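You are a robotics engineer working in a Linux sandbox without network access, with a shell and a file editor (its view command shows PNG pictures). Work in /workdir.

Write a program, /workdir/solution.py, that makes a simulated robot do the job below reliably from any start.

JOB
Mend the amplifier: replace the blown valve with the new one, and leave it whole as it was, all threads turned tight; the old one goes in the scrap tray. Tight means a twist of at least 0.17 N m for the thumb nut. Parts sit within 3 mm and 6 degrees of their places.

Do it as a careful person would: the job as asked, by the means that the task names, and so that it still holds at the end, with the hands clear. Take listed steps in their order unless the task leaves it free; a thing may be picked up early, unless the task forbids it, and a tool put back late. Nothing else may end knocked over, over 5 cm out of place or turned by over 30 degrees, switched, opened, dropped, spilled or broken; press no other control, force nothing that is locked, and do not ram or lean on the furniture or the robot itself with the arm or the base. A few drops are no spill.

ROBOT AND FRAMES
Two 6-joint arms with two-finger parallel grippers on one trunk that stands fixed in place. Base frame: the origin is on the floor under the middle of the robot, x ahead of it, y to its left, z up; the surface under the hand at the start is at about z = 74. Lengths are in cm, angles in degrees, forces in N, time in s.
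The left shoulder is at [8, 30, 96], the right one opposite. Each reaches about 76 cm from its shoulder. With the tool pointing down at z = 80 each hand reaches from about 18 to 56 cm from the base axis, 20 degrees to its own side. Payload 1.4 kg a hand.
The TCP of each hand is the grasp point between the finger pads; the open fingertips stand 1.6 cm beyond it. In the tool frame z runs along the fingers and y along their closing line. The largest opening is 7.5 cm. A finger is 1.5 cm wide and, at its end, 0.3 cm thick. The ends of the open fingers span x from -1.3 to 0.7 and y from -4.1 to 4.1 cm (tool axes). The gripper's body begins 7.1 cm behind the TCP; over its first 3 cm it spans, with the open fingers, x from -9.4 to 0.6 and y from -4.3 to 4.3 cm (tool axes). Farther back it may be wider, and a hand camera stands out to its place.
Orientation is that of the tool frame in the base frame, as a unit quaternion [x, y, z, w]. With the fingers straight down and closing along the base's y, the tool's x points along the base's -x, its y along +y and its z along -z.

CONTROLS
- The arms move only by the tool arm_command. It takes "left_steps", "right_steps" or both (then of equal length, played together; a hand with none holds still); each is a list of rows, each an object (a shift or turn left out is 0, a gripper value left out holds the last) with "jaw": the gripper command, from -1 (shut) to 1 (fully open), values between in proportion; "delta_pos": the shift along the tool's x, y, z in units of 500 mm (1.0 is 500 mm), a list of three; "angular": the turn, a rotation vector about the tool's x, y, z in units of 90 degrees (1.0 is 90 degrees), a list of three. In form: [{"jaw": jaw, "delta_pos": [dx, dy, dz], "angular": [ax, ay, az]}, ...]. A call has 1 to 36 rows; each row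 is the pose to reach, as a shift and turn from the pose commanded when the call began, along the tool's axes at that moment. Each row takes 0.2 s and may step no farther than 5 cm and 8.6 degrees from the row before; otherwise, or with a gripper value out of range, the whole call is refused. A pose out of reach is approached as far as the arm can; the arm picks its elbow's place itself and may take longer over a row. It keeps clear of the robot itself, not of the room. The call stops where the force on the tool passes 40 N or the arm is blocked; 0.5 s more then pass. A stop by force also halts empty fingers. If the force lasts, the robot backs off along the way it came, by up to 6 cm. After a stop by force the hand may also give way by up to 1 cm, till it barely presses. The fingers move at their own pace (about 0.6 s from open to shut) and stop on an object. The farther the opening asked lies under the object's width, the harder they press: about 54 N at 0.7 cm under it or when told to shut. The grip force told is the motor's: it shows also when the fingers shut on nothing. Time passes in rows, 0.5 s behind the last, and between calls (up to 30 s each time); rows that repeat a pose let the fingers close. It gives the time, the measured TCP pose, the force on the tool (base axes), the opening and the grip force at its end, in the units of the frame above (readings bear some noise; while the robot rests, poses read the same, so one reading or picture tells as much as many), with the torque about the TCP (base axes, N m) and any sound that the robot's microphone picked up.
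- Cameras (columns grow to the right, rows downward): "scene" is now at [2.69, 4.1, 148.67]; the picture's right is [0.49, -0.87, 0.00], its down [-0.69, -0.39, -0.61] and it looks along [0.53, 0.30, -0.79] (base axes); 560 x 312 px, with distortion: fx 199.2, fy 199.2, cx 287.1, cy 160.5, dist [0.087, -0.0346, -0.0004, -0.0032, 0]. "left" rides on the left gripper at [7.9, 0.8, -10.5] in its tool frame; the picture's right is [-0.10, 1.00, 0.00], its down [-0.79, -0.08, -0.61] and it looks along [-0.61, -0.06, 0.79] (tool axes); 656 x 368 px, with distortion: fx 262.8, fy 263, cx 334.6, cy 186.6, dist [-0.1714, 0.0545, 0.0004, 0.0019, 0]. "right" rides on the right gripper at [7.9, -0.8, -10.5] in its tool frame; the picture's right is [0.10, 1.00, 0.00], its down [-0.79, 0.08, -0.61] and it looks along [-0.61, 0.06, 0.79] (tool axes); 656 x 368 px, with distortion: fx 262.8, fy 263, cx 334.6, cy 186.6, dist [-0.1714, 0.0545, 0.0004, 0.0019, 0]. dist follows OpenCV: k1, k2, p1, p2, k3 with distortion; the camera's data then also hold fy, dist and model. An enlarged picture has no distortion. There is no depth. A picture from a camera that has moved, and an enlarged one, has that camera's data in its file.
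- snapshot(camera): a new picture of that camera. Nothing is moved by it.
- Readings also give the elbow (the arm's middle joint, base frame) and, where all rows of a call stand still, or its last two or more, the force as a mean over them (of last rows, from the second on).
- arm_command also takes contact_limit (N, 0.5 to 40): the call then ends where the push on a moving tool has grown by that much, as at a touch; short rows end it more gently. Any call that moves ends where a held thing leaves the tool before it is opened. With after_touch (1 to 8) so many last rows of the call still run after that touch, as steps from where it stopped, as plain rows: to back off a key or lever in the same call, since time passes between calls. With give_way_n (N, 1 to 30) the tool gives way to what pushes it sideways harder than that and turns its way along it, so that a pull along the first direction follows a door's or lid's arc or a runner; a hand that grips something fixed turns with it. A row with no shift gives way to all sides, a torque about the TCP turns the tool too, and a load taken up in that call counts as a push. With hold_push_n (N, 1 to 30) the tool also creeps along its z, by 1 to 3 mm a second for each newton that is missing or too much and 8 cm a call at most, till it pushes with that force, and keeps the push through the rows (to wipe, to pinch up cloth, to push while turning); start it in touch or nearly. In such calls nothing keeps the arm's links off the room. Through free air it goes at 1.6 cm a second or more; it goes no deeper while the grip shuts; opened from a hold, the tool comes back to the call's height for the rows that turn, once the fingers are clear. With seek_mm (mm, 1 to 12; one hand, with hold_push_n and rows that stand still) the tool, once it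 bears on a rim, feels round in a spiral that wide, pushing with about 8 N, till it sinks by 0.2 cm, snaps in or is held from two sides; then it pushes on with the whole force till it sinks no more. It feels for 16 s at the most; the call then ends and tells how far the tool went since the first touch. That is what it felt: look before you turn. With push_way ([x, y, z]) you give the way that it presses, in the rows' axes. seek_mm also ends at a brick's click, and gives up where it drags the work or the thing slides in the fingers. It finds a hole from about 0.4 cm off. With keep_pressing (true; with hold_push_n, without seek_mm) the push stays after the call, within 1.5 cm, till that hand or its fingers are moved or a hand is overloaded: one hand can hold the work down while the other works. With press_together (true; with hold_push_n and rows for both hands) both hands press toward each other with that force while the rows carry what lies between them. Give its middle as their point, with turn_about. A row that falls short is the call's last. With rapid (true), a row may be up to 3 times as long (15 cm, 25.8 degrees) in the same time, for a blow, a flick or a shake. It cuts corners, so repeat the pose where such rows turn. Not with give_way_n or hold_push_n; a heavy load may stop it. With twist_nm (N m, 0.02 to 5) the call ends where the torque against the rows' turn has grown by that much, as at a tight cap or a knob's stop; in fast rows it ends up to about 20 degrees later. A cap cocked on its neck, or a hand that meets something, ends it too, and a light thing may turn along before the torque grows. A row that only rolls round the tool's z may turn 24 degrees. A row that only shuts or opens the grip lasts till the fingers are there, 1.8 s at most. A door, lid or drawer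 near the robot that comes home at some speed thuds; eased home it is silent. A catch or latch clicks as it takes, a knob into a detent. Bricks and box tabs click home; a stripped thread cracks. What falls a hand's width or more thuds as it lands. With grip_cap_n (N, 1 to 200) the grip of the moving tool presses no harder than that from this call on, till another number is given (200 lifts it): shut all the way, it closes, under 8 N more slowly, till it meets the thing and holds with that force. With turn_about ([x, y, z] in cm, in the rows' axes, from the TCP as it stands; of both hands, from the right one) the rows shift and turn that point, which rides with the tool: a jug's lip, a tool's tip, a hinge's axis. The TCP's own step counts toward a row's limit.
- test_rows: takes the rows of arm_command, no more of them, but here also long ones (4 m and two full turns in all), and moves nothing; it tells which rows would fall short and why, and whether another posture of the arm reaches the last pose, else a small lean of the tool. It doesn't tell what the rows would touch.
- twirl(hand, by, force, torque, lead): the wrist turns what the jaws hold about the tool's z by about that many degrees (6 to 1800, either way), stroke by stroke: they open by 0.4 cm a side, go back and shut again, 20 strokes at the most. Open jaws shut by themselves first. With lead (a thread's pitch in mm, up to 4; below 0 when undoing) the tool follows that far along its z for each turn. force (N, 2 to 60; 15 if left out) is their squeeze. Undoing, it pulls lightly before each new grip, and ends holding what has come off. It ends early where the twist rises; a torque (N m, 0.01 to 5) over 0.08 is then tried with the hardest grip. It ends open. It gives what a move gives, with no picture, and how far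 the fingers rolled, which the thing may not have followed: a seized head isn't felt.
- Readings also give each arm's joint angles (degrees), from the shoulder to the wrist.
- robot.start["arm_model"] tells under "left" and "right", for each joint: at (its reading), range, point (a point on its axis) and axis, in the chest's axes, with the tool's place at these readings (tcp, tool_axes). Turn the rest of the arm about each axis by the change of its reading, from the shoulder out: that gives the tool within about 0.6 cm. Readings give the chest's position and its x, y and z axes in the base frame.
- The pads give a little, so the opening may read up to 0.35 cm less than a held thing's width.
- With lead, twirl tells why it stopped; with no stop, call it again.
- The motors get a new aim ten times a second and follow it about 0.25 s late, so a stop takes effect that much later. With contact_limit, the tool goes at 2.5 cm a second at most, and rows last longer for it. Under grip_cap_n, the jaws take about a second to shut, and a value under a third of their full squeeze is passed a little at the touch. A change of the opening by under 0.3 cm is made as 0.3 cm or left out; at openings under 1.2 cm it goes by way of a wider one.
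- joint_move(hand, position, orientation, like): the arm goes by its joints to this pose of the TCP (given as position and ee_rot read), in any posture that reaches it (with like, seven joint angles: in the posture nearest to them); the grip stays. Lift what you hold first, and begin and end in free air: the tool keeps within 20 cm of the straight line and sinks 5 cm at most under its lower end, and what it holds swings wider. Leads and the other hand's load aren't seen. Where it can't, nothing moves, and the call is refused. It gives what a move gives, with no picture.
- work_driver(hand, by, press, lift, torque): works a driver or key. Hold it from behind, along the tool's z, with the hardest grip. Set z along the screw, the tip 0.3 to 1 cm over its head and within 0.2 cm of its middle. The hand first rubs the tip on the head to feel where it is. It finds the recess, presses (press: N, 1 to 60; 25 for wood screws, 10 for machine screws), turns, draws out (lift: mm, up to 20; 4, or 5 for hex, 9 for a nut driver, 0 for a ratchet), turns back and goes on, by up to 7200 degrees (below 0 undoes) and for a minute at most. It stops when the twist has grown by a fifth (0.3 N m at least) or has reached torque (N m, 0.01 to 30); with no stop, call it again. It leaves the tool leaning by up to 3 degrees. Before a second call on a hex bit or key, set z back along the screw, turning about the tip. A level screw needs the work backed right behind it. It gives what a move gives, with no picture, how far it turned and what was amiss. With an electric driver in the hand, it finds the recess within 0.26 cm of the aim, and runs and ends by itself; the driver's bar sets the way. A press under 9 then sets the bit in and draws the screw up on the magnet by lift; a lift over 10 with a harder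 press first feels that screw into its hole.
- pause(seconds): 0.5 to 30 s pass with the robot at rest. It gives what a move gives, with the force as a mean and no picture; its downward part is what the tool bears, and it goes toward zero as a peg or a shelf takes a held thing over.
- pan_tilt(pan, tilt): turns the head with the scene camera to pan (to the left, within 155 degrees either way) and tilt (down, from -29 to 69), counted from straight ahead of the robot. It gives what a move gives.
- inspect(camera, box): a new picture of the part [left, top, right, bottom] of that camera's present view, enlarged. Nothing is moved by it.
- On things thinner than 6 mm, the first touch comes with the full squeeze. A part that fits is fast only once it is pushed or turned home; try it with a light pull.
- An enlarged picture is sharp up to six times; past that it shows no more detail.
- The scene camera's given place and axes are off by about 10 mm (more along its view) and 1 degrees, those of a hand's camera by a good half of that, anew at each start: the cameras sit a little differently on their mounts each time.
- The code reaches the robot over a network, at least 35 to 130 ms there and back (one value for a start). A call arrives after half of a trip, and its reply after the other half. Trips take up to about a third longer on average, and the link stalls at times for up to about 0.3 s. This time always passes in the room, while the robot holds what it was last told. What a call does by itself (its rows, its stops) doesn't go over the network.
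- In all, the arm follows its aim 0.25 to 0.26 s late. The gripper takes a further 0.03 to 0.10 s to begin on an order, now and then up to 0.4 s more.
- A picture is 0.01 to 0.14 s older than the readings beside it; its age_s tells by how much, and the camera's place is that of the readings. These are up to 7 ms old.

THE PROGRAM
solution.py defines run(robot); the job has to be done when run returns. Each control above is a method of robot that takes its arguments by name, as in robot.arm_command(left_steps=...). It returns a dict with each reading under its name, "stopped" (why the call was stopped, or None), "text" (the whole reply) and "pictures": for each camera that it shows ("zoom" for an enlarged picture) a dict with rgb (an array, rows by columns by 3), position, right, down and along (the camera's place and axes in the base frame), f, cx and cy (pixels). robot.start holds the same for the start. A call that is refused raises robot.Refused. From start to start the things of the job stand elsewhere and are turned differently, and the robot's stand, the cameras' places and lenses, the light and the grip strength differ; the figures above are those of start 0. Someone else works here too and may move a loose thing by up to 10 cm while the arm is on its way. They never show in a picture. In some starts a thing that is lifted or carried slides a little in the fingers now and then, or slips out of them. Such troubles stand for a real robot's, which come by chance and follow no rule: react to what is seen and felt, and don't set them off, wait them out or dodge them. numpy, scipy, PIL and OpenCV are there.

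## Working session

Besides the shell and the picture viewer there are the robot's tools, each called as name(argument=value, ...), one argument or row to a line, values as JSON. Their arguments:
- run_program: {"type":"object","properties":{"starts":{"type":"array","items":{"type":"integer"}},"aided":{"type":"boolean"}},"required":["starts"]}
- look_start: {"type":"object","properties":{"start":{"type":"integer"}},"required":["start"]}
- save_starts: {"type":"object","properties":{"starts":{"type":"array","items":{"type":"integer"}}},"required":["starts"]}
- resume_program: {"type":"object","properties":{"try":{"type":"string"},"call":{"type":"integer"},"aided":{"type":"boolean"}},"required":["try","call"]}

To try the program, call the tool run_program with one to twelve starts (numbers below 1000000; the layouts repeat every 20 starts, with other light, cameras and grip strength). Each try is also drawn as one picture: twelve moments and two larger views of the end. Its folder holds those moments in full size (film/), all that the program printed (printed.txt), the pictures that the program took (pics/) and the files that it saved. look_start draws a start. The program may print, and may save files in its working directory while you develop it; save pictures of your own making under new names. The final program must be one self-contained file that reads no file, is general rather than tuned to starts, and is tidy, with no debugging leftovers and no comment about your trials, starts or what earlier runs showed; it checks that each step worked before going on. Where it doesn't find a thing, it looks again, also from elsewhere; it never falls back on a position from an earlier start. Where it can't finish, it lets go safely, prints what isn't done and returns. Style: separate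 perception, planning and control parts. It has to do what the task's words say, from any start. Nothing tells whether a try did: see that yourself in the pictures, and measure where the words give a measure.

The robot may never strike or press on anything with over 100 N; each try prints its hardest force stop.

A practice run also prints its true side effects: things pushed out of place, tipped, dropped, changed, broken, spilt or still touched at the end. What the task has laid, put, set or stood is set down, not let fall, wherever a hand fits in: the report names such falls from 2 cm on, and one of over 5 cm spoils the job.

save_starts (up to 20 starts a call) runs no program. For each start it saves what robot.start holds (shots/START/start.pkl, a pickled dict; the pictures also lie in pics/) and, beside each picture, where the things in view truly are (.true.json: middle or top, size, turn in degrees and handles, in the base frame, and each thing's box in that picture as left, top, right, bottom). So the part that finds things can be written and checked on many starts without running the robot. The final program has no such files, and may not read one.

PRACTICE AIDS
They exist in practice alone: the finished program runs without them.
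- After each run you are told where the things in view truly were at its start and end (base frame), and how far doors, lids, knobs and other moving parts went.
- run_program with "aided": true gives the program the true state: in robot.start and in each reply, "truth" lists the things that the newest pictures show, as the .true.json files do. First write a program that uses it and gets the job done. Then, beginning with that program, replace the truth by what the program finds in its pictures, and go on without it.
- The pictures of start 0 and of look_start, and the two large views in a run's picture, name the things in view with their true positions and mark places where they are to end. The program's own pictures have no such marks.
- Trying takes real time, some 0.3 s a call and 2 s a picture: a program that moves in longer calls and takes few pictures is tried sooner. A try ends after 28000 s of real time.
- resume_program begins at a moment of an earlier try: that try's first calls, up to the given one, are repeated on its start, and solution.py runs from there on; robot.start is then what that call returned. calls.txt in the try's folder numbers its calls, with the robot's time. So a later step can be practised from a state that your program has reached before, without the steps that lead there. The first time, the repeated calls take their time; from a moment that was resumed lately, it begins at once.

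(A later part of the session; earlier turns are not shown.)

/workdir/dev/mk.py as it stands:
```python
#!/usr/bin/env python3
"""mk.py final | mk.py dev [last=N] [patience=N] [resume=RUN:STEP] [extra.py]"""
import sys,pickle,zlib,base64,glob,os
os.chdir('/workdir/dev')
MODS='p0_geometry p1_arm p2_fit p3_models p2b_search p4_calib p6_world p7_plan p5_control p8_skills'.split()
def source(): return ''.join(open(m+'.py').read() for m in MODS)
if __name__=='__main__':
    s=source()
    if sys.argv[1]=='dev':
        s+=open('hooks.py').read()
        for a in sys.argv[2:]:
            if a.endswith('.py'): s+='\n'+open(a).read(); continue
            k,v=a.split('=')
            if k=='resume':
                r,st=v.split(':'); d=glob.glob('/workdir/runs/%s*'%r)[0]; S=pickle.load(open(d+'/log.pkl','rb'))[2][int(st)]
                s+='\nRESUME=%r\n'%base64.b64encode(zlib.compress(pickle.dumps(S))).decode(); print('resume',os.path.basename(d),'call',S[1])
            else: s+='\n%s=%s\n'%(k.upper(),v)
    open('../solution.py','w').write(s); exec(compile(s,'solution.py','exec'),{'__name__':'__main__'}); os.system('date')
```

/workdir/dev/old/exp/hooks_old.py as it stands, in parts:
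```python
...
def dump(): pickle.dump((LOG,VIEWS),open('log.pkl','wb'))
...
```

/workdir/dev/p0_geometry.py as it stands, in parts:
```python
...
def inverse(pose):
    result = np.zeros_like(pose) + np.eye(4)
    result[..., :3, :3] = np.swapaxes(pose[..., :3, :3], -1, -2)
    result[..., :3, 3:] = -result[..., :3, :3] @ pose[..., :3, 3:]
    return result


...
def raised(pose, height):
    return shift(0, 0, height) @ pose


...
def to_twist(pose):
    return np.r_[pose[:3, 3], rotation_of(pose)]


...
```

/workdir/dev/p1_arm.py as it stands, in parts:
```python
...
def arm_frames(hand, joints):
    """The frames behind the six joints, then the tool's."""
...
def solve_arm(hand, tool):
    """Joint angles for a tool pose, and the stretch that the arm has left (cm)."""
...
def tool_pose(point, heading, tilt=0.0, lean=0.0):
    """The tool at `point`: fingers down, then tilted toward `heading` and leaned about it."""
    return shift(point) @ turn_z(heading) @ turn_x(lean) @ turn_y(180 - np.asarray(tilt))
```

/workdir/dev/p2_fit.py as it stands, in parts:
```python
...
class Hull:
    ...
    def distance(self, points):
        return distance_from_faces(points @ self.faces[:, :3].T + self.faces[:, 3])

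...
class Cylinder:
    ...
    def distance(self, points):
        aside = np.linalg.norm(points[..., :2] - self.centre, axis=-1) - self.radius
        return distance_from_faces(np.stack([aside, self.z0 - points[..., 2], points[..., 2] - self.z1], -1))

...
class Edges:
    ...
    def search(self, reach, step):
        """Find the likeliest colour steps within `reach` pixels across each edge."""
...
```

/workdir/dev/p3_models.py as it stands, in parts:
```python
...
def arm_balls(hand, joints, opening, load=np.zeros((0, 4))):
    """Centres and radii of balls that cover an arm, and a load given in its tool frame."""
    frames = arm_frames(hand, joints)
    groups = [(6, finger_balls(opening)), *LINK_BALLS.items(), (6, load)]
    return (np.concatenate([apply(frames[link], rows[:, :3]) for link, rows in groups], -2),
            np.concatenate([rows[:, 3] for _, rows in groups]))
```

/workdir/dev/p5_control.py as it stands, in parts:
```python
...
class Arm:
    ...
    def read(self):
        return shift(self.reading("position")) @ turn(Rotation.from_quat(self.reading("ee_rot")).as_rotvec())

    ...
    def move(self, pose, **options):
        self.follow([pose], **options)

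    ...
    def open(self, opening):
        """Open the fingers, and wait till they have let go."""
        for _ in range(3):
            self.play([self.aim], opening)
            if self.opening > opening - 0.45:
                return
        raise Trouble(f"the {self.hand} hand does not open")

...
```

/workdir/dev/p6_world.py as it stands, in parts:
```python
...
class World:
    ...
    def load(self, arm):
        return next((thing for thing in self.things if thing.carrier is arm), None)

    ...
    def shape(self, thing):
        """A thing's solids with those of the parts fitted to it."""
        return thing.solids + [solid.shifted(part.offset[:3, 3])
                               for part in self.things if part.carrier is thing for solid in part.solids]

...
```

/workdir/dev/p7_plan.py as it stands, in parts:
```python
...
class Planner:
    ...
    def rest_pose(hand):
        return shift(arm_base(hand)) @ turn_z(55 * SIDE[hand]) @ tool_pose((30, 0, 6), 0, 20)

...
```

```bash
cd /workdir/dev; cat p2b_search.py; cat p0_geometry.py; cat p3_models.py
```

```text
# =============================================================================
# Perception: finding things on the table by their colours
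# =============================================================================

def table_grid(centre, half, cell, height=TABLE):
    steps = np.arange(-round(half / cell), round(half / cell) + 1) * cell
    return np.stack(np.broadcast_arrays(centre[0] + steps[:, None], centre[1] + steps, height), -1)


def shade_and_tint(rgb, table_colour):
    """Brightness and hue of colours, measured against the table's."""
    ratio = np.asarray(rgb, float) / table_colour
    mean = ratio.mean(-1, keepdims=True)
    return np.log(mean[..., 0] + 0.1), (ratio - mean) / (mean + 0.15)


def likeness(shade, tint, name):
    own_shade, own_tint = shade_and_tint(COLOURS[name], COLOURS["table"])
    strength = np.linalg.norm(own_tint)
    spread_shade, spread_tint = 0.2 + 0.25 * strength + 0.06 * abs(own_shade), 0.09 + 0.22 * strength
    square = ((shade - own_shade) / spread_shade) ** 2 + ((tint - own_tint) ** 2).sum(-1) / spread_tint ** 2
    return np.exp(-0.5 * square)


def commonest_grey(rgb):
    rgb = rgb[(np.abs(warmth(rgb)) < 0.3) & (rgb.mean(1) > 45)]
    if len(rgb) < 20:
        return np.array(COLOURS["table"], float)
    some = rgb[::len(rgb) // 600 + 1]
    shade, tint = shade_and_tint(some, np.median(rgb, axis=0))
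    traits = np.column_stack([shade / 0.12, tint / 0.025])
    near = cdist(traits, traits) < 1
    return some[near[near.sum(1).argmax()]].mean(0)


def search(view, table, solids, attitudes, centre, radius, others=(), count=3):
    """The likeliest (score, pose) pairs for a body that rests on a table within `radius` of `centre`."""
    corners = apply(attitudes, corners_of(solids))
    extent, height = np.linalg.norm(corners[..., :2], axis=-1).max(), corners[..., 2].max() / 2
    cell = extent / 13
    half = extent + 1.2 * height + 3 * cell
    places = table_grid(centre, radius, cell)
    pattern = view.project(table_grid(centre, half, cell, TABLE + height))[0]
    ground = table_grid(centre, cell * (len(places) // 2 + len(pattern) // 2), cell, TABLE + height)
    pixels, depth = view.project(ground)
    hidden = view.cast(pixels.reshape(-1, 2), others)[0].reshape(depth.shape) < depth + 2 * height
    known = view.contains(pixels) & (depth > 2) & ~hidden
    blur = round(max(0.5, 0.35 * cell * view.f / max(np.median(depth), 2)), 1)
    shade, tint = shade_and_tint(view.colours(pixels, blur), table.colour_in(view))
    bare = likeness(shade, tint, "table")
    evidence = {solid.colour: known * (likeness(shade, tint, solid.colour) - 0.5 * bare)
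                for solid in solids if solid.weight}
    evidence["table"] = known * (bare - 0.5)
    scores = []
    for attitude in attitudes:
        names = view.cast(pattern.reshape(-1, 2), [(shift(*centre[:2], TABLE) @ attitude, solids)])[1]
        names = names.reshape(pattern.shape[:2])
        masks = {name: names == name for name in evidence}
        masks["table"] = ndimage.binary_dilation(names != "table", iterations=3) & masks["table"]
        weights = {name: np.sqrt(mask.sum()) for name, mask in masks.items()}
        scores.append(sum(cv2.matchTemplate(evidence[name].astype(np.float32), mask.astype(np.float32), cv2.TM_CCORR)
                          / max(weights[name], 1) for name, mask in masks.items()) / sum(weights.values()))
    scores, found = np.where(table.lookup(table.beyond, places, False), -1, scores), []
    for _ in range(count):
        best, row, column = np.unravel_index(scores.argmax(), scores.shape)
        found.append((scores[best, row, column], shift(places[row, column]) @ attitudes[best]))
        alike = np.einsum("nij,ij->n", attitudes[:, :3, :3], attitudes[best, :3, :3]) > 2
        scores[alike[:, None, None] & (np.linalg.norm(places - places[row, column], axis=-1) < extent / 2)] = -1
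    return found


def scan(view, table, solids, attitudes, others, count):
    """Like `search`, over all of the work area that the view shows."""
    pitch = 0.4 * (view.pose[2, 3] - TABLE)
    centres = table_grid((47, 0), 70, pitch).reshape(-1, 3) + [pitch / 2, pitch / 2, 0]
    pixels, depth = view.project(centres)
    centres = centres[view.contains(pixels, -30) & (depth > 2) & (np.abs(centres[:, :2] - (50, 0)) < (45, 68)).all(1)]
    rough = [hit for centre in centres
             for hit in search(view, table, solids, attitudes, centre, 0.55 * pitch, others, 2)]
    found = []
    for _, guess in sorted(rough, key=lambda hit: -hit[0])[:2 * count]:
        score, pose = search(view, table, solids, attitudes, guess[:3, 3], 4, others, 1)[0]
        if all((np.array(gap(pose, other)) > (2.5, 40)).any() for _, other in found):
            found.append((score, pose))
    return sorted(found, key=lambda hit: -hit[0])[:count]


class TableMap:
    """Where the table is bare, and how high unknown things on it can be."""

    CELL, HIGHEST = 0.5, 30

    def __init__(self):
        self.points = table_grid((50, 0), 80, self.CELL)[70:270]
        self.bare = np.zeros(self.points.shape[:2], bool)
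        self.beyond = np.zeros(self.bare.shape, bool)
        self.tops = np.zeros(self.bare.shape)
        self.bound = np.full(self.bare.shape, float(self.HIGHEST))
        self.distances = np.full((*self.bare.shape, self.HIGHEST + 6), 99.0)

    def lookup(self, values, points, outside):
        """The values of the cells under base-frame points."""
        index = np.rint((points[..., :2] - self.points[0, 0, :2]) / self.CELL).astype(int)
        inside = ((index >= 0) & (index < self.bare.shape)).all(-1)
        index = np.where(inside[..., None], index, 0)
        if values.ndim == 3:
            layer = np.clip(np.rint(points[..., 2] - TABLE), 0, values.shape[2] - 1).astype(int)
            return np.where(inside, values[index[..., 0], index[..., 1], layer], outside)
        return np.where(inside, values[index[..., 0], index[..., 1]], outside)

    def colour_in(self, view):
        """The colour that a view shows the table in."""
        if view.table_colour is None:
            points = self.points[self.bare] if self.bare.any() else table_grid((50, 0), 26, 1)
            pixels, depth = view.project(points.reshape(-1, 3)[:30000])
            view.table_colour = commonest_grey(view.colours(pixels[None], 1.5)[0][view.contains(pixels) & (depth > 2)])
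        return view.table_colour

    def update(self, view, table_colour, things, hands):
        """Take in a view that shows the (pose, solids) pairs of known things and of the hands."""
        pixels, depth = view.project(self.points)
        seen = view.contains(pixels, 2) & (depth > 2) & (np.linalg.norm(self.points - view.pose[:3, 3], axis=-1) < 130)
        known, own = np.zeros_like(seen), np.zeros_like(seen)
        known[seen] = view.cast(pixels[seen], things)[0] < np.inf
        own[seen] = view.cast(pixels[seen], hands)[0] < np.inf
        blur = round(max(0.7, 0.45 * self.CELL * view.f / np.median(depth[seen])), 1)
        shade, tint = shade_and_tint(view.colours(pixels, blur), table_colour)
        traits = np.dstack([shade, 3 * tint])
        rough = np.linalg.norm(ndimage.morphological_gradient(traits, (3, 3, 1)), axis=-1)
        plain = seen & ~known & ~own & (rough < 0.085) & (np.linalg.norm(tint, axis=-1) < 0.07)
        patches, count = ndimage.label(ndimage.binary_opening(plain, np.ones((3, 3))))
        halo, bare = ndimage.binary_dilation(known, iterations=8), np.zeros_like(seen)
        for patch in (patches == label for label in np.unique(patches[halo | self.bare]) if label):
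            if patch.sum() > 60 and np.linalg.norm(np.median(tint[patch], axis=0)) < 0.03:
                bare |= patch
        bare = ndimage.binary_dilation(bare, np.ones((3, 3)))
        explained = bare | ndimage.binary_dilation(known, iterations=5) | ndimage.binary_dilation(own, iterations=6)
        standing = ndimage.binary_opening(seen & ~explained, np.ones((3, 3)))
        self.bare |= bare
        eye = view.pose[:3, 3]
        for height in np.arange(0, min(self.HIGHEST, 0.7 * (eye[2] - TABLE))):
            behind = eye + (self.points + height * UP - eye) * (eye[2] - TABLE) / (eye[2] - TABLE - height)
            self.bound[self.lookup(bare, behind, False) & (self.bound > height)] = height
            standing &= ~self.lookup(explained, behind, False)
            self.tops[standing & (self.tops <= height)] = height + 1
        extent = np.zeros(self.bare.shape, np.uint8)
        if self.bare.any():
            cv2.fillConvexPoly(extent, cv2.convexHull(np.argwhere(self.bare)[:, ::-1].astype(np.int32)), 1)
        self.beyond = seen & (extent == 0) & self.bare.any()
        self.heights = np.minimum(self.bound, self.tops) * ndimage.binary_erosion(extent, iterations=4)
        empty = self.heights[..., None] <= np.arange(self.distances.shape[2])
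        if not empty.all():
            self.distances = ndimage.distance_transform_edt(empty, (self.CELL, self.CELL, 1))

    def free(self):
        """For each cell, how far the table is bare around it."""
        return ndimage.distance_transform_edt(self.bare, self.CELL)

    def distance(self, points):
        """How far base-frame points are from unknown things."""
        return self.lookup(self.distances, points, 99.0)
import copy
import itertools
from dataclasses import dataclass
from functools import cached_property

import cv2
import numpy as np
from scipy import ndimage
from scipy.sparse.csgraph import dijkstra
from scipy.spatial import ConvexHull
from scipy.spatial.distance import cdist
from scipy.spatial.transform import Rotation

# =============================================================================
# Geometry. Lengths are in cm, angles in degrees unless a name says otherwise.
# A pose is a 4 x 4 matrix, or a stack of them; a twist is [shift, rotation vector in radians].
# =============================================================================

UP = np.array([0.0, 0.0, 1.0])


def unit(v):
    v = np.asarray(v, float)
    return v / np.maximum(np.linalg.norm(v, axis=-1, keepdims=True), 1e-12)


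def wrap(angle, period=360.0):
    return (angle + period / 2) % period - period / 2


def bearing(v):
    v = np.asarray(v, float)
    return np.degrees(np.arctan2(v[..., 1], v[..., 0]))


def angle_between(a, b):
    return np.degrees(np.arccos(np.clip((unit(a) * unit(b)).sum(-1), -1, 1)))


def combinations(*values):
    """One flat array for each list of values; together they run through all combinations."""
    return [axis.ravel() for axis in np.meshgrid(*values, indexing="ij")]


def shift(x, y=None, z=None):
    offset = np.asarray(x, float) if y is None else np.stack(np.broadcast_arrays(x, y, z), -1)
    pose = np.zeros(offset.shape[:-1] + (4, 4)) + np.eye(4)
    pose[..., :3, 3] = offset
    return pose


def turn(rotation_vector):
    pose = np.eye(4)
    pose[:3, :3] = cv2.Rodrigues(np.asarray(rotation_vector, float))[0]
    return pose


def turn_in_plane(angle, first, second):
    pose = np.zeros(np.shape(angle) + (4, 4)) + np.eye(4)
    pose[..., first, first] = pose[..., second, second] = np.cos(np.radians(angle))
    pose[..., second, first] = np.sin(np.radians(angle))
    pose[..., first, second] = -pose[..., second, first]
    return pose


def turn_x(angle):
    return turn_in_plane(angle, 1, 2)


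def turn_y(angle):
    return turn_in_plane(angle, 2, 0)


def turn_z(angle):
    return turn_in_plane(angle, 0, 1)


def inverse(pose):
    result = np.zeros_like(pose) + np.eye(4)
    result[..., :3, :3] = np.swapaxes(pose[..., :3, :3], -1, -2)
    result[..., :3, 3:] = -result[..., :3, :3] @ pose[..., :3, 3:]
    return result


def apply(pose, points):
    points = np.asarray(points, float)
    origin = pose[..., :3, 3] if points.ndim == 1 else pose[..., None, :3, 3]
    return points @ np.swapaxes(pose[..., :3, :3], -1, -2) + origin


def raised(pose, height):
    return shift(0, 0, height) @ pose


def rotation_of(pose):
    return Rotation.from_matrix(pose[:3, :3]).as_rotvec()


def to_twist(pose):
    return np.r_[pose[:3, 3], rotation_of(pose)]


def from_twist(twist):
    return shift(twist[:3]) @ turn(twist[3:])


def frame(origin, z_axis, x_hint):
    """The pose with this origin and z axis whose x axis is nearest to x_hint."""
    z = unit(z_axis)
    y = unit(np.cross(z, x_hint))
    pose = shift(origin)
    pose[:3, :3] = np.column_stack([np.cross(y, z), y, z])
    return pose


def level(pose, height=None):
    """The pose set upright, optionally at a given height."""
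    x, y, z = pose[:3, 3]
    return shift(x, y, z if height is None else height) @ turn_z(bearing(pose[:3, 0]))


def gap(a, b):
    """Distance and angle between two poses."""
    twist = to_twist(inverse(a) @ b)
    return np.linalg.norm(twist[:3]), np.degrees(np.linalg.norm(twist[3:]))


def adjoint(pose):
    """Matrix that carries small twists out of the frame `pose`."""
    rotation = pose[:3, :3]
    result = np.zeros((6, 6))
    result[:3, :3] = result[3:, 3:] = rotation
    result[:3, 3:] = np.cross(pose[:3, 3], rotation.T).T
    return result


def spread(pose, shifts, turns):
    """Base-frame covariance of random shifts along and turns about a frame's axes."""
    sigma = np.r_[np.broadcast_to(shifts, 3), np.radians(np.broadcast_to(turns, 3))]
    root = adjoint(pose) * np.maximum(sigma, 1e-5)
    return root @ root.T


# =============================================================================
# Perception: shapes of the parts. The amplifier's frame stands on the table under
# the middle socket, x along the row of valves, y toward the back.
# =============================================================================

TABLE = 74.0
DECK, SOCKET_TOP = 5.4, 6.85
STUD_X, STUD_TOP = 6.8, 17.3
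NUT_RADIUS, NUT_HEIGHT, COLLAR = 1.23, 1.3, 0.3
CAGE_HEIGHT, HANDLE_HEIGHT = 10.6, 2.0
SHIELD_HEIGHT = 8.8
BAR_HEIGHT = 0.8

CHASSIS = [
    box((-12, 12), (-4.02, 11.57), (0.56, DECK), "cream", 1, 0.3),
    box((-10.18, -3.02), (6.4, 9.16), (DECK, 11), "slate"),
    box((3.82, 9.8), (6.4, 9.16), (DECK, 11), "slate"),
    box((-9.45, -3.75), (4.8, 10.6), (6.1, 10.18), "slate", 0.6, 0.5),
    box((4.6, 9.12), (4.8, 10.6), (6.1, 10.18), "slate", 0.6, 0.5),
    Cylinder(0.3, 7.77, 1.37, DECK, 10.6, "steel", 0.5),
    Cylinder(0, 0, 1.63, DECK, SOCKET_TOP, "china", 0.5),
    disc(0, 0, 1.05, SOCKET_TOP, "groove"),
    disc(0, 0, 0.7, SOCKET_TOP + 0.01, "china"),
] + [solid for side in (-1, 1) for solid in (
    Cylinder(side * STUD_X, 0, 0.295, DECK, STUD_TOP - 0.1, "steel"),
    Cylinder(side * 4.2, 0, 1.1, DECK, 6.7, "china", 0.3),
    Cylinder(side * 4.2, 0, 0.9, 6.7, 11.1, "glass", 0))]


def cage_solids():
    x, y, half = 8.23, 2.68, 0.14
    solids = [box((-8.5, 8.5), (-2.8, 2.8), (10.33, CAGE_HEIGHT), "slate"),
              box((-2.39, 2.39), (-0.7, 0.7), (10.3, CAGE_HEIGHT + HANDLE_HEIGHT), "brown", 1, 0.15)]

    def strip(x0, x1, y0, y1, heights, weight):
        solids.append(box((x0 - half, x1 + half), (y0 - half, y1 + half), heights, "black", weight, creases=False))

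    for side in (-1, 1):
        for place in np.linspace(-x, x, 8):
            strip(place, place, side * y, side * y, (0.6, 9.6), 0.4)
        for place in (-1.0, 1.0):
            strip(side * x, side * x, place, place, (0.6, 9.6), 0.4)
        for heights in ((0, 0.6), (9.6, 10.33)):
            strip(-x, x, side * y, side * y, heights, 0.7)
            strip(side * x, side * x, 2 * half - y, y - 2 * half, heights, 0.7)
    return solids


CAGE = cage_solids()
CAGE_BULK = [box((-8.5, 8.5), (-2.8, 2.8), (0, CAGE_HEIGHT), "slate"), CAGE[1]]
NUT = [Cylinder(0, 0, NUT_RADIUS, COLLAR + 0.01, NUT_HEIGHT - 0.01, "knurl", 0.3), Cylinder(0, 0, 0.68, 0, COLLAR, "knurl", 0.3),
       disc(0, 0, NUT_RADIUS, NUT_HEIGHT, "brass", 2), disc(0, 0, 0.34, NUT_HEIGHT + 0.01, "knurl", 1.5),
       disc(0, 0, NUT_RADIUS, COLLAR, "brass", 2), disc(0, 0, 0.34, -0.01, "groove", 1.5)]
SHIELD = [Cylinder(0, 0, 2.04, 0, SHIELD_HEIGHT, "red"), disc(0, 0, 1.09, SHIELD_HEIGHT, "maroon")]
BAR = [box((-7.59, 7.59), (-0.89, 0.89), (0, BAR_HEIGHT), "brown")] + [
    disc(x, 0, 0.4, BAR_HEIGHT, "groove") for x in (-STUD_X, STUD_X)]


def valve_solids(base_colour):
    return [Cylinder(0, 0, 0.98, 0.15, 1.35, "slate", 0.15),
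            Cylinder(0, 0, 1.57, 1.35, 2.82, base_colour, 1.5),
            Cylinder(0, 0, 1.43, 2.82, 6.7, "glass", 0.6),
            Cylinder(0, 0, 1.1, 6.7, 7.8, "glass", 0)]


TRAY_FLOOR = 0.4
TRAY = [Hull([(sx * (6.47 - inset - dx), sy * (4.97 - inset - dy), z) for inset, z in ((0, 3), (0.22, 0))
              for dx, dy in ((0, 0.5), (0.5, 0)) for sx in (-1, 1) for sy in (-1, 1)], "blue", creases=False)]
TRAY_BULK = [box((-6.1, 6.1), (-4.6, 4.6), (0, TRAY_FLOOR), "blue")] + [solid for side in (-1, 1) for solid in (
    box((-6.5, 6.5), (side * 4.6, side * 5), (0, 3), "blue"), box((side * 6.1, side * 6.5), (-4.6, 4.6), (0, 3), "blue"))]
STAND = [box((-5.2, 5.2), (-2.5, 2.5), (0, 1.8), "wood", 1, 0.15)] + [disc(x, 0, 1.05, 1.8, "groove") for x in (-2.7, 2.7)]

CAMERA_MOUNT = {hand: frame((7.92, 0.76 * side, -10.5), (-0.6087, -0.0597 * side, 0.7912), (-0.0975 * side, 0.9952, 0))
                for hand, side in SIDE.items()}


def finger_solids(opening):
    """The gripper in its tool frame. Each section is (front x, back x, z, pad, thickness)."""
    solids = [box((-9.4, 0.7), (-opening / 2 - 3.3, opening / 2 + 3.3), (-10, -4.99), "black", 0)]
    for side in (-1, 1):
        def corners(*points):
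            return [(x, side * (opening / 2 - 0.04 + y), z) for x, y, z in points]
        tip = corners((0.72, 0, 1.37), (-0.48, 0, 1.55), (0.72, 0.216, 1.37), (-0.48, 0.216, 1.55))
        knee = corners((0.676, 0.068, -0.97), (-2.75, 0.068, -0.97), (0.676, 0.645, -0.97), (-2.75, 0.3, -0.97))
        root = corners((0.536, 0.433, -5), (-6.42, 0.433, -5), (0.536, 2.463, -5), (-6.42, 0.5, -5))
        solids += [Hull(tip + knee, "black", creases=False), Hull(knee + root, "black", creases=False)]
    return solids


TRUNK = [box((-10, 14), (-38, 38), (70, 92), "black", 0)]


def balls(xs, ys, zs, radius):
    """Rows of x, y, z and radius for a lattice of balls."""
    return np.column_stack(combinations(xs, ys, zs, radius))


def cover(solids):
    """A lattice of balls that fills the box around some solids."""
    corners = corners_of(solids)
    low, high = corners.min(0), corners.max(0)
    radius = min(2.1, (high - low).min() / 2)
    counts = np.ceil((high - low - 2 * radius) / (1.5 * radius) - 0.01).astype(int) + 1
    return balls(*map(np.linspace, low + radius, high - radius, counts), 1.2 * radius)


def finger_balls(opening):
    sections = ((1.2, -0.35, 0.33), (0.5, -0.9, 0.4), (-0.3, -1.6, 0.5), (-1.3, -2.5, 0.7),
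                (-2.7, -3.6, 0.95), (-4.3, -5.0, 1.25), (-6.0, -7.0, 1.8))
    return np.vstack([balls(np.linspace(back, 0.7 - 0.9 * radius, 3), side * (opening / 2 + radius - 0.2), z, radius)
                      for z, back, radius in sections for side in (-1, 1)])


LINK_BALLS = {
    1: balls(0, 0, (14, 20, 26), 4.5),
    2: balls(-6, 0, (1, 6, 11, 16, 20), 3.8),
    3: np.vstack([balls(0, 0, 0, 4.3), balls(-3, 0, 3, 3.8)]),
    4: np.vstack([balls((-4.5, -7.5), 0, 0.5, 3.8), balls(-6.5, 0, -3, 3.3)]),
    6: np.vstack([balls((-7.8, -4.4, -1), (-3, 0, 3), -8.6, 2.0), balls(-4.4, 0, (-11.5, -14.5, -17.5), 3.4),
                  balls(-8.5, np.linspace(-3.4, 3.4, 5), -8, 1.3), balls(-8.5, (-3.4, 3.4), -9.4, 1.3),
                  balls(-8, 0, -11.5, 2.0), balls((0, 2, 4, 6), 0, -11.2, 1.0), balls(8.5, 0, -11.3, 2.2)])}


def arm_balls(hand, joints, opening, load=np.zeros((0, 4))):
    """Centres and radii of balls that cover an arm, and a load given in its tool frame."""
    frames = arm_frames(hand, joints)
    groups = [(6, finger_balls(opening)), *LINK_BALLS.items(), (6, load)]
    return (np.concatenate([apply(frames[link], rows[:, :3]) for link, rows in groups], -2),
            np.concatenate([rows[:, 3] for _, rows in groups]))
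```

```bash
cd /workdir/dev; cat > x_body.py <<'EOF'
def run(robot):
    rig = Rig(robot); rng = np.random.default_rng(1); out = []
    for hand in ('right', 'left'):
        arm = rig.arms[hand]; arm.move(raised(arm.pose, 12)); start = arm.joints
        for n in range(130 if hand == 'right' else 30):
            while True:
                q = np.array([-SIDE[hand] * rng.uniform(35, 110), rng.uniform(-20, 70), rng.uniform(70, 165), rng.uniform(-20, 80), rng.uniform(-45, 45), rng.uniform(-110, 110)])
                t = arm_frames(hand, q)[-1]
                if 76 < t[2, 3] < 112 and t[0, 3] < 30 and t[2, 2] < 0.2: break
            qs = np.linspace(start, q, 37)[1:]
            rows = []
            for aim in arm_frames(hand, qs)[-1]:
                twist = to_twist(inverse(arm.aim) @ aim)
                rows.append({"delta_pos": (twist[:3] / 50).tolist(), "angular": (twist[3:] * 2 / np.pi).tolist()})
            try: text = robot.test_rows(**{hand + '_steps': rows})['text']
            except robot.Refused as e: text = 'REFUSED %s' % e
            out.append((hand, qs, text))
        arm.move(Planner.rest_pose(hand))
    pickle.dump(out, open('body.pkl', 'wb'))
EOF
./mk.py dev x_body.py
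```

```text
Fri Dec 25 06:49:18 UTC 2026
```

run_program(
  starts=[3],
  aided=true,
)

```text
start 3: the program ran to its end; ended at 16 s after 164 calls; force stops 0; side effects: none; picture: runs/030_start3/film.png
truly, at the start (base frame, cm): valve amplifier middle [41.4, 11.6, 82.6], turned -74.0 degrees; guard cage middle [37.7, 10.6, 85.7], turned -74.0 degrees; new valve middle [64.3, -11.8, 75.5], turned 54.0 degrees; valve shield middle [37.7, 10.6, 83.8], turned -74.0 degrees; thumb nut middle [35.9, 17.1, 90.6], turned -74.0 degrees; thumb nut middle [39.6, 4.0, 90.6], turned -74.0 degrees; scrap tray top [37.7, -15.8, 74.4], turned 90.0 degrees; transistor middle [39.7, -40.0, 74.7], turned -90.0 degrees; white jack socket middle [45.7, -39.8, 74.7], turned -90.0 degrees; scrap tray middle [37.7, -15.8, 75.5], turned -90.0 degrees; black jack socket middle [51.7, -40.2, 74.7], turned -90.0 degrees; yellow potentiometer middle [39.7, -46.2, 75.7], turned -90.0 degrees; blue potentiometer middle [45.7, -46.2, 75.7], turned -90.0 degrees; valve stand middle [51.7, -15.2, 74.9], turned -90.0 degrees; red potentiometer middle [51.7, -46.2, 75.7], turned -90.0 degrees; circuit board middle [44.2, -53.2, 75.6], turned -90.0 degrees
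truly, at the end (base frame, cm): valve amplifier middle [41.4, 11.6, 82.6], turned -74.0 degrees; guard cage middle [37.7, 10.6, 85.7], turned -74.0 degrees; new valve middle [64.3, -11.8, 75.5], turned 54.0 degrees; valve shield middle [37.7, 10.6, 83.8], turned -74.0 degrees; thumb nut middle [35.9, 17.1, 90.6], turned -74.0 degrees; thumb nut middle [39.6, 4.0, 90.6], turned -74.0 degrees; scrap tray top [37.7, -15.8, 74.4], turned 90.0 degrees; pedal battery middle [32.7, -53.2, 74.8], turned -90.0 degrees; transistor middle [33.7, -46.2, 74.7], turned -90.0 degrees; yellow potentiometer middle [39.7, -46.2, 75.7], turned -90.0 degrees; circuit board middle [44.2, -53.2, 75.6], turned -90.0 degrees; parts rest middle [44.2, -53.2, 74.6], turned -90.0 degrees; transistor middle [39.7, -40.0, 74.7], turned -90.0 degrees; pedal base middle [44.2, -64.0, 75.0], turned -90.0 degrees; blue potentiometer middle [45.7, -46.2, 75.7], turned -90.0 degrees; white jack socket middle [45.7, -39.8, 74.7], turned -90.0 degrees
```

```bash
cd /workdir/dev; python3 - <<'EOF'
import pickle,re,collections
o=pickle.load(open('/workdir/runs/030_start3/body.pkl','rb'))
c=collections.Counter(re.sub(r'[-\d.]+','N',t)[:260] for h,q,t in o)
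for k,v in c.most_common(8): print(v,k,'\n')
print([t for h,q,t in o if 'body' in t][:2])
EOF
```

```text
58 every row is in reach 

6 right hand would fall short: row N, N, N, N, N, N, N, N, N, N (row N: the arm would meet the robot's body; short by N cm and N degrees; no clear posture reaches the last pose from here) 

6 right hand would fall short: row N, N, N, N, N, N, N (row N: the arm would meet the robot's body; short by N cm and N degrees; no clear posture reaches the last pose from here) 

5 right hand would fall short: row N, N, N, N, N, N, N, N, N, N, N, N (row N: the arm would meet the robot's body; short by N cm and N degrees; no clear posture reaches the last pose from here) 

5 right hand would fall short: row N, N, N, N, N, N, N, N, N, N, N, N, N, N, N, N, N, N, N, N (row N: the arm would meet the robot's body; short by N cm and N degrees; no clear posture reaches the last pose from here) 

5 right hand would fall short: row N, N, N, N, N (row N: the arm would meet the robot's body; short by N cm and N degrees; no clear posture reaches the last pose from here) 

4 right hand would fall short: row N (row N: the arm would meet the robot's body; short by N cm and N degrees; no clear posture reaches the last pose from here; it does with the tool turned by [N, N, N] degrees about the base axes) 

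4 right hand would fall short: row N, N, N, N, N, N, N, N (row N: the arm would meet the robot's body; short by N cm and N degrees; no clear posture reaches the last pose from here) 

["right hand would fall short: row 36 (row 36: the arm would meet the robot's body; short by 1.7 cm and 2.0 degrees; no clear posture reaches the last pose from here; it does with the tool turned by [-9.0, 2.0, 12.0] degrees about the base axes)", "right hand would fall short: row 25, 26, 27, 28, 29, 30, 31, 32, 33, 34, 35, 36 (row 25: the arm would meet the robot's body; short by 1.2 cm and 1.0 degrees; no clear posture reaches the last pose from here)"]
```

```bash
cd /workdir/dev; cat > body.py <<'EOF'
import pickle,re,collections,sys
sys.path.insert(0,'/workdir/dev'); import mk
exec(mk.source())
np.set_printoptions(precision=1,suppress=True,linewidth=170)
o=pickle.load(open('/workdir/runs/030_start3/body.pkl','rb'))
free=[];hit=[]
for h,q,t in o:
    m=re.search(r'\(row (\d+): ([^;]*)',t)
    if not m:
        if 'every row' in t: free+=[(h,x) for x in q]
        continue
    n=int(m.group(1)); free+=[(h,x) for x in q[:max(0,n-2)]]
    if 'body' in m.group(2): hit.append((h,q[n-1]))
def B(h,q):
    c,r=arm_balls(h,q,7.5); c=c*[1,-SIDE[h],1]; return c,r
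F=np.array([B(h,q)[0] for h,q in free]); H=np.array([B(h,q)[0] for h,q in hit]); R=B(*free[0])[1]
print(len(F),len(H))
if __name__=='__main__':
    # map of the least x reached by free ball surfaces over (y,z)
    P=F.reshape(-1,3); RR=np.tile(R,len(F))
    for z in range(124,72,-4):
        print(z,' '.join('%4.0f'%((P[m,0]-RR[m]).min()) if (m:=(np.abs(P[:,1]-y)<2)&(np.abs(P[:,2]-z)<2)).any() else '   .' for y in range(-32,33,4)))
    print('   ',' '.join('%4d'%y for y in range(-32,33,4)))
    for c,(h,q) in list(zip(H,hit))[:40]:
        m=(c[:,2]<108); k=np.flatnonzero(m)[(c[m,0]-R[m]).argmin()]; print(h[0],q,k,c[k],R[k],'%.1f'%(c[k,0]-R[k]))
EOF
python3 body.py
```

```text
4728 94
124    2    2    2    4    1    0    1    2    1   -1    3    1    4    .    .    .    .
120   -2    1    1    0    2    0    0   -1   -1   -1   -2    5    5    5    .    .    .
116   -1    1    1    1    1    1   -0   -1   -1   -1  -13  -10   -3    1   16    .    .
112   22   11    9    5    0    1    0    1   -1   -1  -12  -11   -8  -10    1   22    .
108   -0    1    1   -4   -1   -1    1    2    1   -1   -4   -6   -9  -14  -14   15    .
104   25   -6   -6   -3   -0   -7    2   -3    0   -4   -4  -12  -14   -3   -9   13    .
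100   23   13    3   -3   -8   -7   -3   -3   -0   -2  -10   -9  -15  -10   14   14   14
96   16   13   -1  -10   -9   -7   -4   -3    1   -3   -1   -6   -7   -7   19   17   15
92   16   12   -5  -11  -10   -7    3    3    2   -1   -1   -2   -6   -4   17   18    .
88   21   14   -6   -4    1    2   10    9    8    3    3   -3   -3    1   19   18    .
84   20   17   18   17   17   17   18   17   16   18   18   17   16   19   18   19   21
80   21   17   16   17   18   16   18   17   19   21   18   16   17   20   20   20    .
76    .   23   17   17   19   21   19   18   25   26   19   31   32   26   24   21    .
     -32  -28  -24  -20  -16  -12   -8   -4    0    4    8   12   16   20   24   28   32
r [ 97.1  16.8 122.2 -17.2  22.8   8.4] 5 [-10.8  15.1  91.5] 0.33 -11.1
r [ 55.1  10.1 124.8  47.8   0.5  38.6] 79 [  9.4 -11.   96.8] 2.2 7.2
r [ 37.1  48.3 121.9  64.  -22.5  53.5] 79 [ 12.7 -15.5  87.2] 2.2 10.5
r [ 39.7  -5.3 135.1  70.   27.2  -5. ] 5 [  6.6 -14.9  92.5] 0.33 6.2
r [ 38.3  34.5 126.9  78.8 -23.7  -3. ] 42 [ 13.8 -23.8 107.5] 4.5 9.3
r [ 96.4  18.5 122.8 -11.8  14.7  87.1] 79 [-11.9   5.3  99.3] 2.2 -14.1
r [ 94.6 -13.3 146.2  -1.1 -10.9 -39.2] 39 [-0.2  0.8 95.7] 1.8 -2.0
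r [ 50.8  36.9 104.5  71.9   3.8  43.2] 42 [ 12.6 -21.9 107.2] 4.5 8.1
r [ 98.4  16.9  95.6  66.5 -31.   47.1] 79 [ -3.1  -4.9 100.4] 2.2 -5.3
r [ 67.1  12.1 118.6  58.3  16.6  17.4] 79 [  7.5 -13.1 101.1] 2.2 5.3
r [ 50.2  37.8  99.1  75.9  18.3 -49.8] 42 [ 12.8 -21.9 107.1] 4.5 8.3
r [ 80.8  -4.8 137.9  65.7 -25.8  24.8] 79 [  4.4 -23.7  99.9] 2.2 2.2
r [53.  43.5 90.  79.  17.  64.4] 42 [ 13.  -20.7 106.2] 4.5 8.5
r [ 64.8  36.5 103.3  79.4  -7.8 -40.4] 42 [ 10.4 -20.6 107.2] 4.5 5.9
r [ 74.2   7.3 129.9  11.1 -14.3   8.1] 79 [11.7 -8.3 90.5] 2.2 9.5
r [ 29.    7.  134.8  62.9  22.8 -68.9] 5 [ 12.6 -21.7  86.1] 0.33 12.2
r [ 74.1  20.4 103.8  55.7 -14.9   2.5] 41 [12.2  1.1 92.8] 1.8 10.4
r [ 64.   28.8  98.5  75.7  23.  -44.4] 39 [10.9  1.3 96. ] 1.8 9.1
r [ 72.3  61.2  70.1   1.2  18.7 -21.9] 42 [ 10.3 -16.4 102.7] 4.5 5.8
r [ 35.1  29.  120.7  77.   23.2 -55.8] 5 [ 11.5 -19.6  88.5] 0.33 11.1
r [ 68.1  36.5  98.4  11.3 -21.7  39.6] 42 [  9.9 -20.4 107.3] 4.5 5.4
r [ 55.8  11.2 130.3  20.2  15.4   7.5] 79 [ 14.  -12.8  91. ] 2.2 11.8
r [ 49.5  42.3 101.1  67.9   9.    7.6] 42 [ 13.4 -21.3 106.4] 4.5 8.9
r [47.1 42.8 97.3 82.3  9.5 34.2] 42 [ 13.8 -21.6 106.3] 4.5 9.3
r [ 75.1  13.7 120.5  20.6 -10.5 -19.9] 39 [12.2  8.3 92. ] 1.8 10.4
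r [ 52.7 -16.8 143.2  75.  -24.6 -74.2] 39 [ 10.7 -25.2  95.8] 1.8 8.9
r [ 49.7  44.2 113.5  62.5  -0.2 -51. ] 42 [ 13.6 -21.  106. ] 4.5 9.1
r [ 42.7  27.2 151.3  23.3 -44.7 -63.3] 39 [ 16.6 -25.9  79.5] 1.8 14.8
r [ 52.7  44.7 120.8  47.6 -12.7 -47.7] 42 [ 13.2 -20.6 105.9] 4.5 8.7
r [ 40.5  44.1 121.7  70.7 -24.9  61.8] 79 [ 11.9 -14.3  88.4] 2.2 9.7
r [ 50.   11.5 132.5  24.2  17.8 -24. ] 41 [16.8 -6.9 88.4] 1.8 15.0
r [ 64.3   9.3 120.1  58.2  17.9 -14.6] 41 [ 9.  -6.8 95.7] 1.8 7.2
r [64.9 61.1 76.3  0.6 40.2 85.8] 42 [ 12.  -17.1 102.8] 4.5 7.5
r [ 25.7  13.9 133.4  66.6  -7.5  56.8] 79 [ 13.3 -15.4  96.5] 2.2 11.1
r [ 64.4   0.7 131.8  59.3 -27.5  51.5] 79 [  5.8 -15.4  95.5] 2.2 3.6
r [71.9 45.4 70.  46.9  5.2 56.8] 42 [  9.7 -18.6 105.8] 4.5 5.2
r [ 56.5  -4.5 138.6  77.6  -1.1 -76.5] 39 [  7.6 -21.1  96.6] 1.8 5.8
r [ 26.5  25.9 121.3  63.4  13.7  63.5] 2 [ 16.2 -17.4  84.5] 0.33 15.9
r [ 58.6  39.2  96.5  74.9  26.9 -35.6] 42 [ 11.7 -20.7 106.9] 4.5 7.2
r [ 55.9  22.3 127.9  49.4 -25.2  20.4] 79 [ 12.  -18.   92.9] 2.2 9.8
```

```bash
cd /workdir/dev; cat > t.py <<'EOF'
__name__='x'
exec(open('body.py').read())
q=np.array([66.3,42.1,111.5,47.9,-30,-58.3]); c,r=B('right',q)
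k=np.argsort(c[:,0]-r)[:8]; print(np.c_[k,c[k],r[k]])
def dist(C,solids): return np.min([s.distance(C.reshape(-1,3)).reshape(C.shape[:-1]) for s in solids],0)-R
dT=dist(H,TRUNK).min(1); dF=dist(F,TRUNK).min(1)
print('case',dist(c[None],TRUNK).min())
left=arm_balls('left',solve_arm('left',tool_pose((40,30,88.4),0))[0],7.5)
for (h,q),d,c in zip(hit,dT,H):
    if d>0.5:
        o=(cdist(c,left[0])-R[:,None]-left[1]).min()
        own=np.linalg.norm(c[:42]-[6,-30,96],axis=1).min()
        dd=dist(c[None],TRUNK)[0]; k=dd.argmin()
        print(h[0],q,'trunk %.1f other %.1f own %.1f'%(d,o,own),k,c[k],R[k])
print((dT<=0.5).sum(), np.sort(dF)[[0,10,100,300]])
EOF
python3 t.py
```

```text
4728 94
[[ 42.   10.6 -19.6 106.4   4.5]
 [ 43.   12.2 -15.9 110.8   4.5]
 [ 44.   13.8 -12.2 115.3   4.5]
 [ 45.   16.3  -6.6 117.4   3.8]
 [ 46.   17.2  -4.6 112.9   3.8]
 [ 47.   18.   -2.6 108.4   3.8]
 [ 48.   18.9  -0.5 103.9   3.8]
 [ 39.   17.3  -6.6  79.7   1.8]]
case 1.5325220004458913
r [ 55.1  10.1 124.8  47.8   0.5  38.6] trunk 0.9 other 24.6 own 21.9 41 [16.7 -3.4 90.9] 1.8
r [ 50.8  36.9 104.5  71.9   3.8  43.2] trunk 0.9 other 19.7 own 22.4 5 [15.2 -7.1 81.4] 0.33
r [ 50.2  37.8  99.1  75.9  18.3 -49.8] trunk 1.4 other 18.8 own 23.7 3 [ 15.8 -10.4  85.5] 0.33
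r [ 49.5  42.3 101.1  67.9   9.    7.6] trunk 1.1 other 18.7 own 26.5 5 [15.4 -7.8 80.9] 0.33
r [47.1 42.8 97.3 82.3  9.5 34.2] trunk 0.7 other 19.9 own 21.4 5 [15.  -7.4 83.9] 0.33
r [ 52.7 -16.8 143.2  75.  -24.6 -74.2] trunk 1.2 other 34.3 own 6.7 21 [ 15.  -29.7  93.7] 0.7
r [ 42.7  27.2 151.3  23.3 -44.7 -63.3] trunk 0.8 other 36.0 own 17.2 39 [ 16.6 -25.9  79.5] 1.8
r [ 50.   11.5 132.5  24.2  17.8 -24. ] trunk 1.0 other 24.8 own 26.6 41 [16.8 -6.9 88.4] 1.8
r [71.9 45.4 70.  46.9  5.2 56.8] trunk 0.6 other 4.0 own 45.3 35 [15.8 22.6 91.8] 1.25
r [ 26.5  25.9 121.3  63.4  13.7  63.5] trunk 1.9 other 34.0 own 18.6 2 [ 16.2 -17.4  84.5] 0.33
r [96.5  8.9 89.1 30.4 -1.5 99.4] trunk 13.3 other 11.5 own 43.7 42 [  5.5 -25.9 109.8] 4.5
r [ 65.3  15.3 131.1   6.1 -10.  -13.1] trunk 1.3 other 19.5 own 33.7 41 [17.1  0.2 85.7] 1.8
r [ 35.3  48.3 100.6  76.7  22.   51.2] trunk 2.2 other 25.9 own 23.7 2 [ 16.6 -12.8  83.6] 0.33
r [ 95.9   3.9 102.5  13.7  12.   12.2] trunk 10.0 other 11.1 own 44.6 79 [ -1.2   2.5 104.2] 2.2
r [ 99.  -13.5 139.5 -14.2   0.9  27.2] trunk 2.6 other 18.9 own 34.3 79 [-4.1 -4.6 96.8] 2.2
r [ 50.1  36.1 110.6  80.8 -18.4   9.4] trunk 1.4 other 23.2 own 17.6 41 [ 17.2 -13.2  89. ] 1.8
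r [55.4 34.9 95.2 60.8 24.2 45.9] trunk 1.0 other 14.0 own 30.9 5 [15.3  6.3 85.8] 0.33
r [ 40.9  44.6 114.9  70.8 -18.4   7. ] trunk 1.8 other 27.0 own 19.5 5 [ 16.2 -23.1  80.8] 0.33
l [-40.9  29.3 115.2  64.3 -14.9  47.7] trunk 1.9 other 25.8 own 20.8 2 [ 16.2 -16.3  83.7] 0.33
l [-29.6  47.2 108.1  75.3 -23.1  -9.5] trunk 1.3 other 30.3 own 20.2 2 [ 15.7 -11.6  83.4] 0.33
l [-33.5  37.5 115.5  59.3 -19.   27.3] trunk 1.7 other 29.7 own 23.3 2 [ 16.1 -15.   80.9] 0.33
l [-35.8  39.3 128.8  49.3  14.8  17.2] trunk 0.9 other 32.3 own 20.1 2 [ 15.3 -26.2  77.2] 0.33
72 [-5.9 -5.  -1.5  1.3]
```

```bash
cd /workdir/dev; cat slips.py; cat rp.py; for r in 021_start3 022_start3 023_start3 023_start10 026_start25 026_start31 026_start38 026_start40; do echo == $r; grep -h -A0 "TROUBLE" /workdir/runs/$r/trace.txt | head -5; done
```

```text
import pickle,glob,sys,numpy as np
from scipy.spatial.transform import Rotation as R
np.set_printoptions(precision=2,suppress=True,linewidth=200)
NAMES=('thumb nut','guard cage','keeper bar','valve shield','blown valve','new valve')
for run in sys.argv[1:]:
  for f in sorted(glob.glob('/workdir/runs/%s*/log.pkl'%run)):
    L=pickle.load(open(f,'rb'))[0]; out=[]; held=0
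    for h in ('left','right'):
      last=None
      for i,(n,k,r) in enumerate(L):
        if n!='arm_command' or not r.get('truth'): continue
        p=np.array(r[h+'_position']); Q=R.from_quat(r[h+'_ee_rot']).as_matrix()
        if r[h+'_gripper_force']<8 or r[h+'_width']<1:
            if last and 'left the tool' in str(r['stopped']) and h in r['stopped']: out.append('%d LEFT %s'%(i+1,last[0]))
            last=None; continue
        ts=[t for t in r['truth'] if t['name'] in NAMES and 'centre' in t and np.linalg.norm(p-t['centre'])<8 and abs(r[h+'_width']-{'thumb nut':2.35,'guard cage':4.75,'keeper bar':1.7,'valve shield':4,'blown valve':2.9,'new valve':2.9}[t['name']])<0.35]
        if not ts: continue
        t=min(ts,key=lambda t:np.linalg.norm(p-t['centre'])); rel=Q.T@(t['centre']-p)
        if last and last[0]==t['name']:
            held+=r['time_s']-last[2]
            if np.linalg.norm(rel-last[1])>0.55: out.append('%d %s %s'%(i+1,t['name'].split()[1],np.round(rel-last[1],1)))
        last=(t['name'],rel,r['time_s'])
    print(f.split('/')[-2],'held %.0f'%held,'; '.join(out)[:330])
"""replay helper: J=at(run,n) -> Repair object in the state of picture n (table from step states); view(n)"""
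import sys,pickle,glob,os,time
sys.path.insert(0,'/workdir/dev'); import mk
exec(mk.source()); exec(open('/workdir/dev/dbg.py').read())
_h=open('/workdir/dev/hooks.py').read(); exec('def everything'+_h.split('def everything')[1].split('RESUME, LAST')[0])
class Fake:
    class Refused(Exception): pass
    def __init__(s,r): s.start=dict(r,pictures={})
_cache={}
def log(run):
    if run not in _cache: _cache[run]=pickle.load(open(sorted(glob.glob('/workdir/runs/%s*/log.pkl'%run))[-1],'rb'))
    return _cache[run]
def at(run,n):
    L,V,S=log(run); v=[x for x in V if x['n']<=n][-1]; J=Repair(Rig(Fake(v['readings'])))
    st=[s for s in S.values() if s[1]<=n and 'heights' in s[2]['table']]; d=dict(v['state']); d['table']=max(st,key=lambda s:s[1])[2]['table'] if st else None
    set_state(J,d)
    w=View(dict(rgb=cv2.imdecode(v['jpg'],1),f=v['f'],cx=v['centre'][0]+.5,cy=v['centre'][1]+.5,position=[0,0,0],along=[0,0,1],right=[1,0,0]),v['pose']); w.reported=v['reported']; w.camera=v['camera']; w.joints=v['joints']; w.n=v['n']; w.truth=v['truth']
    return J,w
def shown(J,w,things=None,**k):
    W=J.world; things=W.present() if things is None else things
    return overlay(w,[(t.pose,t.solids) for t in things],W.own_bodies(w)+[(t.pose,t.solids) for t in W.present() if t not in things],text=str(w.n),**k)
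== 021_start3
== 022_start3
 259  403.6       !! TROUBLE the new valve did not come along
--
 307  466.6         !! TROUBLE the valve shield is not where it was
--
 321  479.3     !! TROUBLE found no way to move the valve shield
== 023_start3
 153  263.8     !! TROUBLE the left arm was stopped (stopped in row 5 (left hand): the held thing left the tool; the commanded pose is now the measured one)
--
 431  604.5     !! TROUBLE found no way to move the thumb nut
--
 438  611.2     !! TROUBLE found no way to move the thumb nut
== 023_start10
 613  943.9   !! TROUBLE the thumb nut does not get tight
--
 706 1089.7   !! TROUBLE the right arm was stopped (stopped in row 12 (right hand): the held thing left the tool; the commanded pose is now the measured one)
--
 731 1123.1   !! TROUBLE the right arm was stopped (stopped in row 12 (right hand): the held thing left the tool; the commanded pose is now the measured one)
== 026_start25
 255  413.7         !! TROUBLE found no way to move the left hand there
--
 282  453.2       !! TROUBLE the new valve has rolled away
== 026_start31
== 026_start38
== 026_start40
  86  147.3       !! TROUBLE the left arm was stopped (stopped in row 2 (left hand): the held thing left the tool; the commanded pose is now the measured one)
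--
 295  469.6       !! TROUBLE the new valve has rolled away
```

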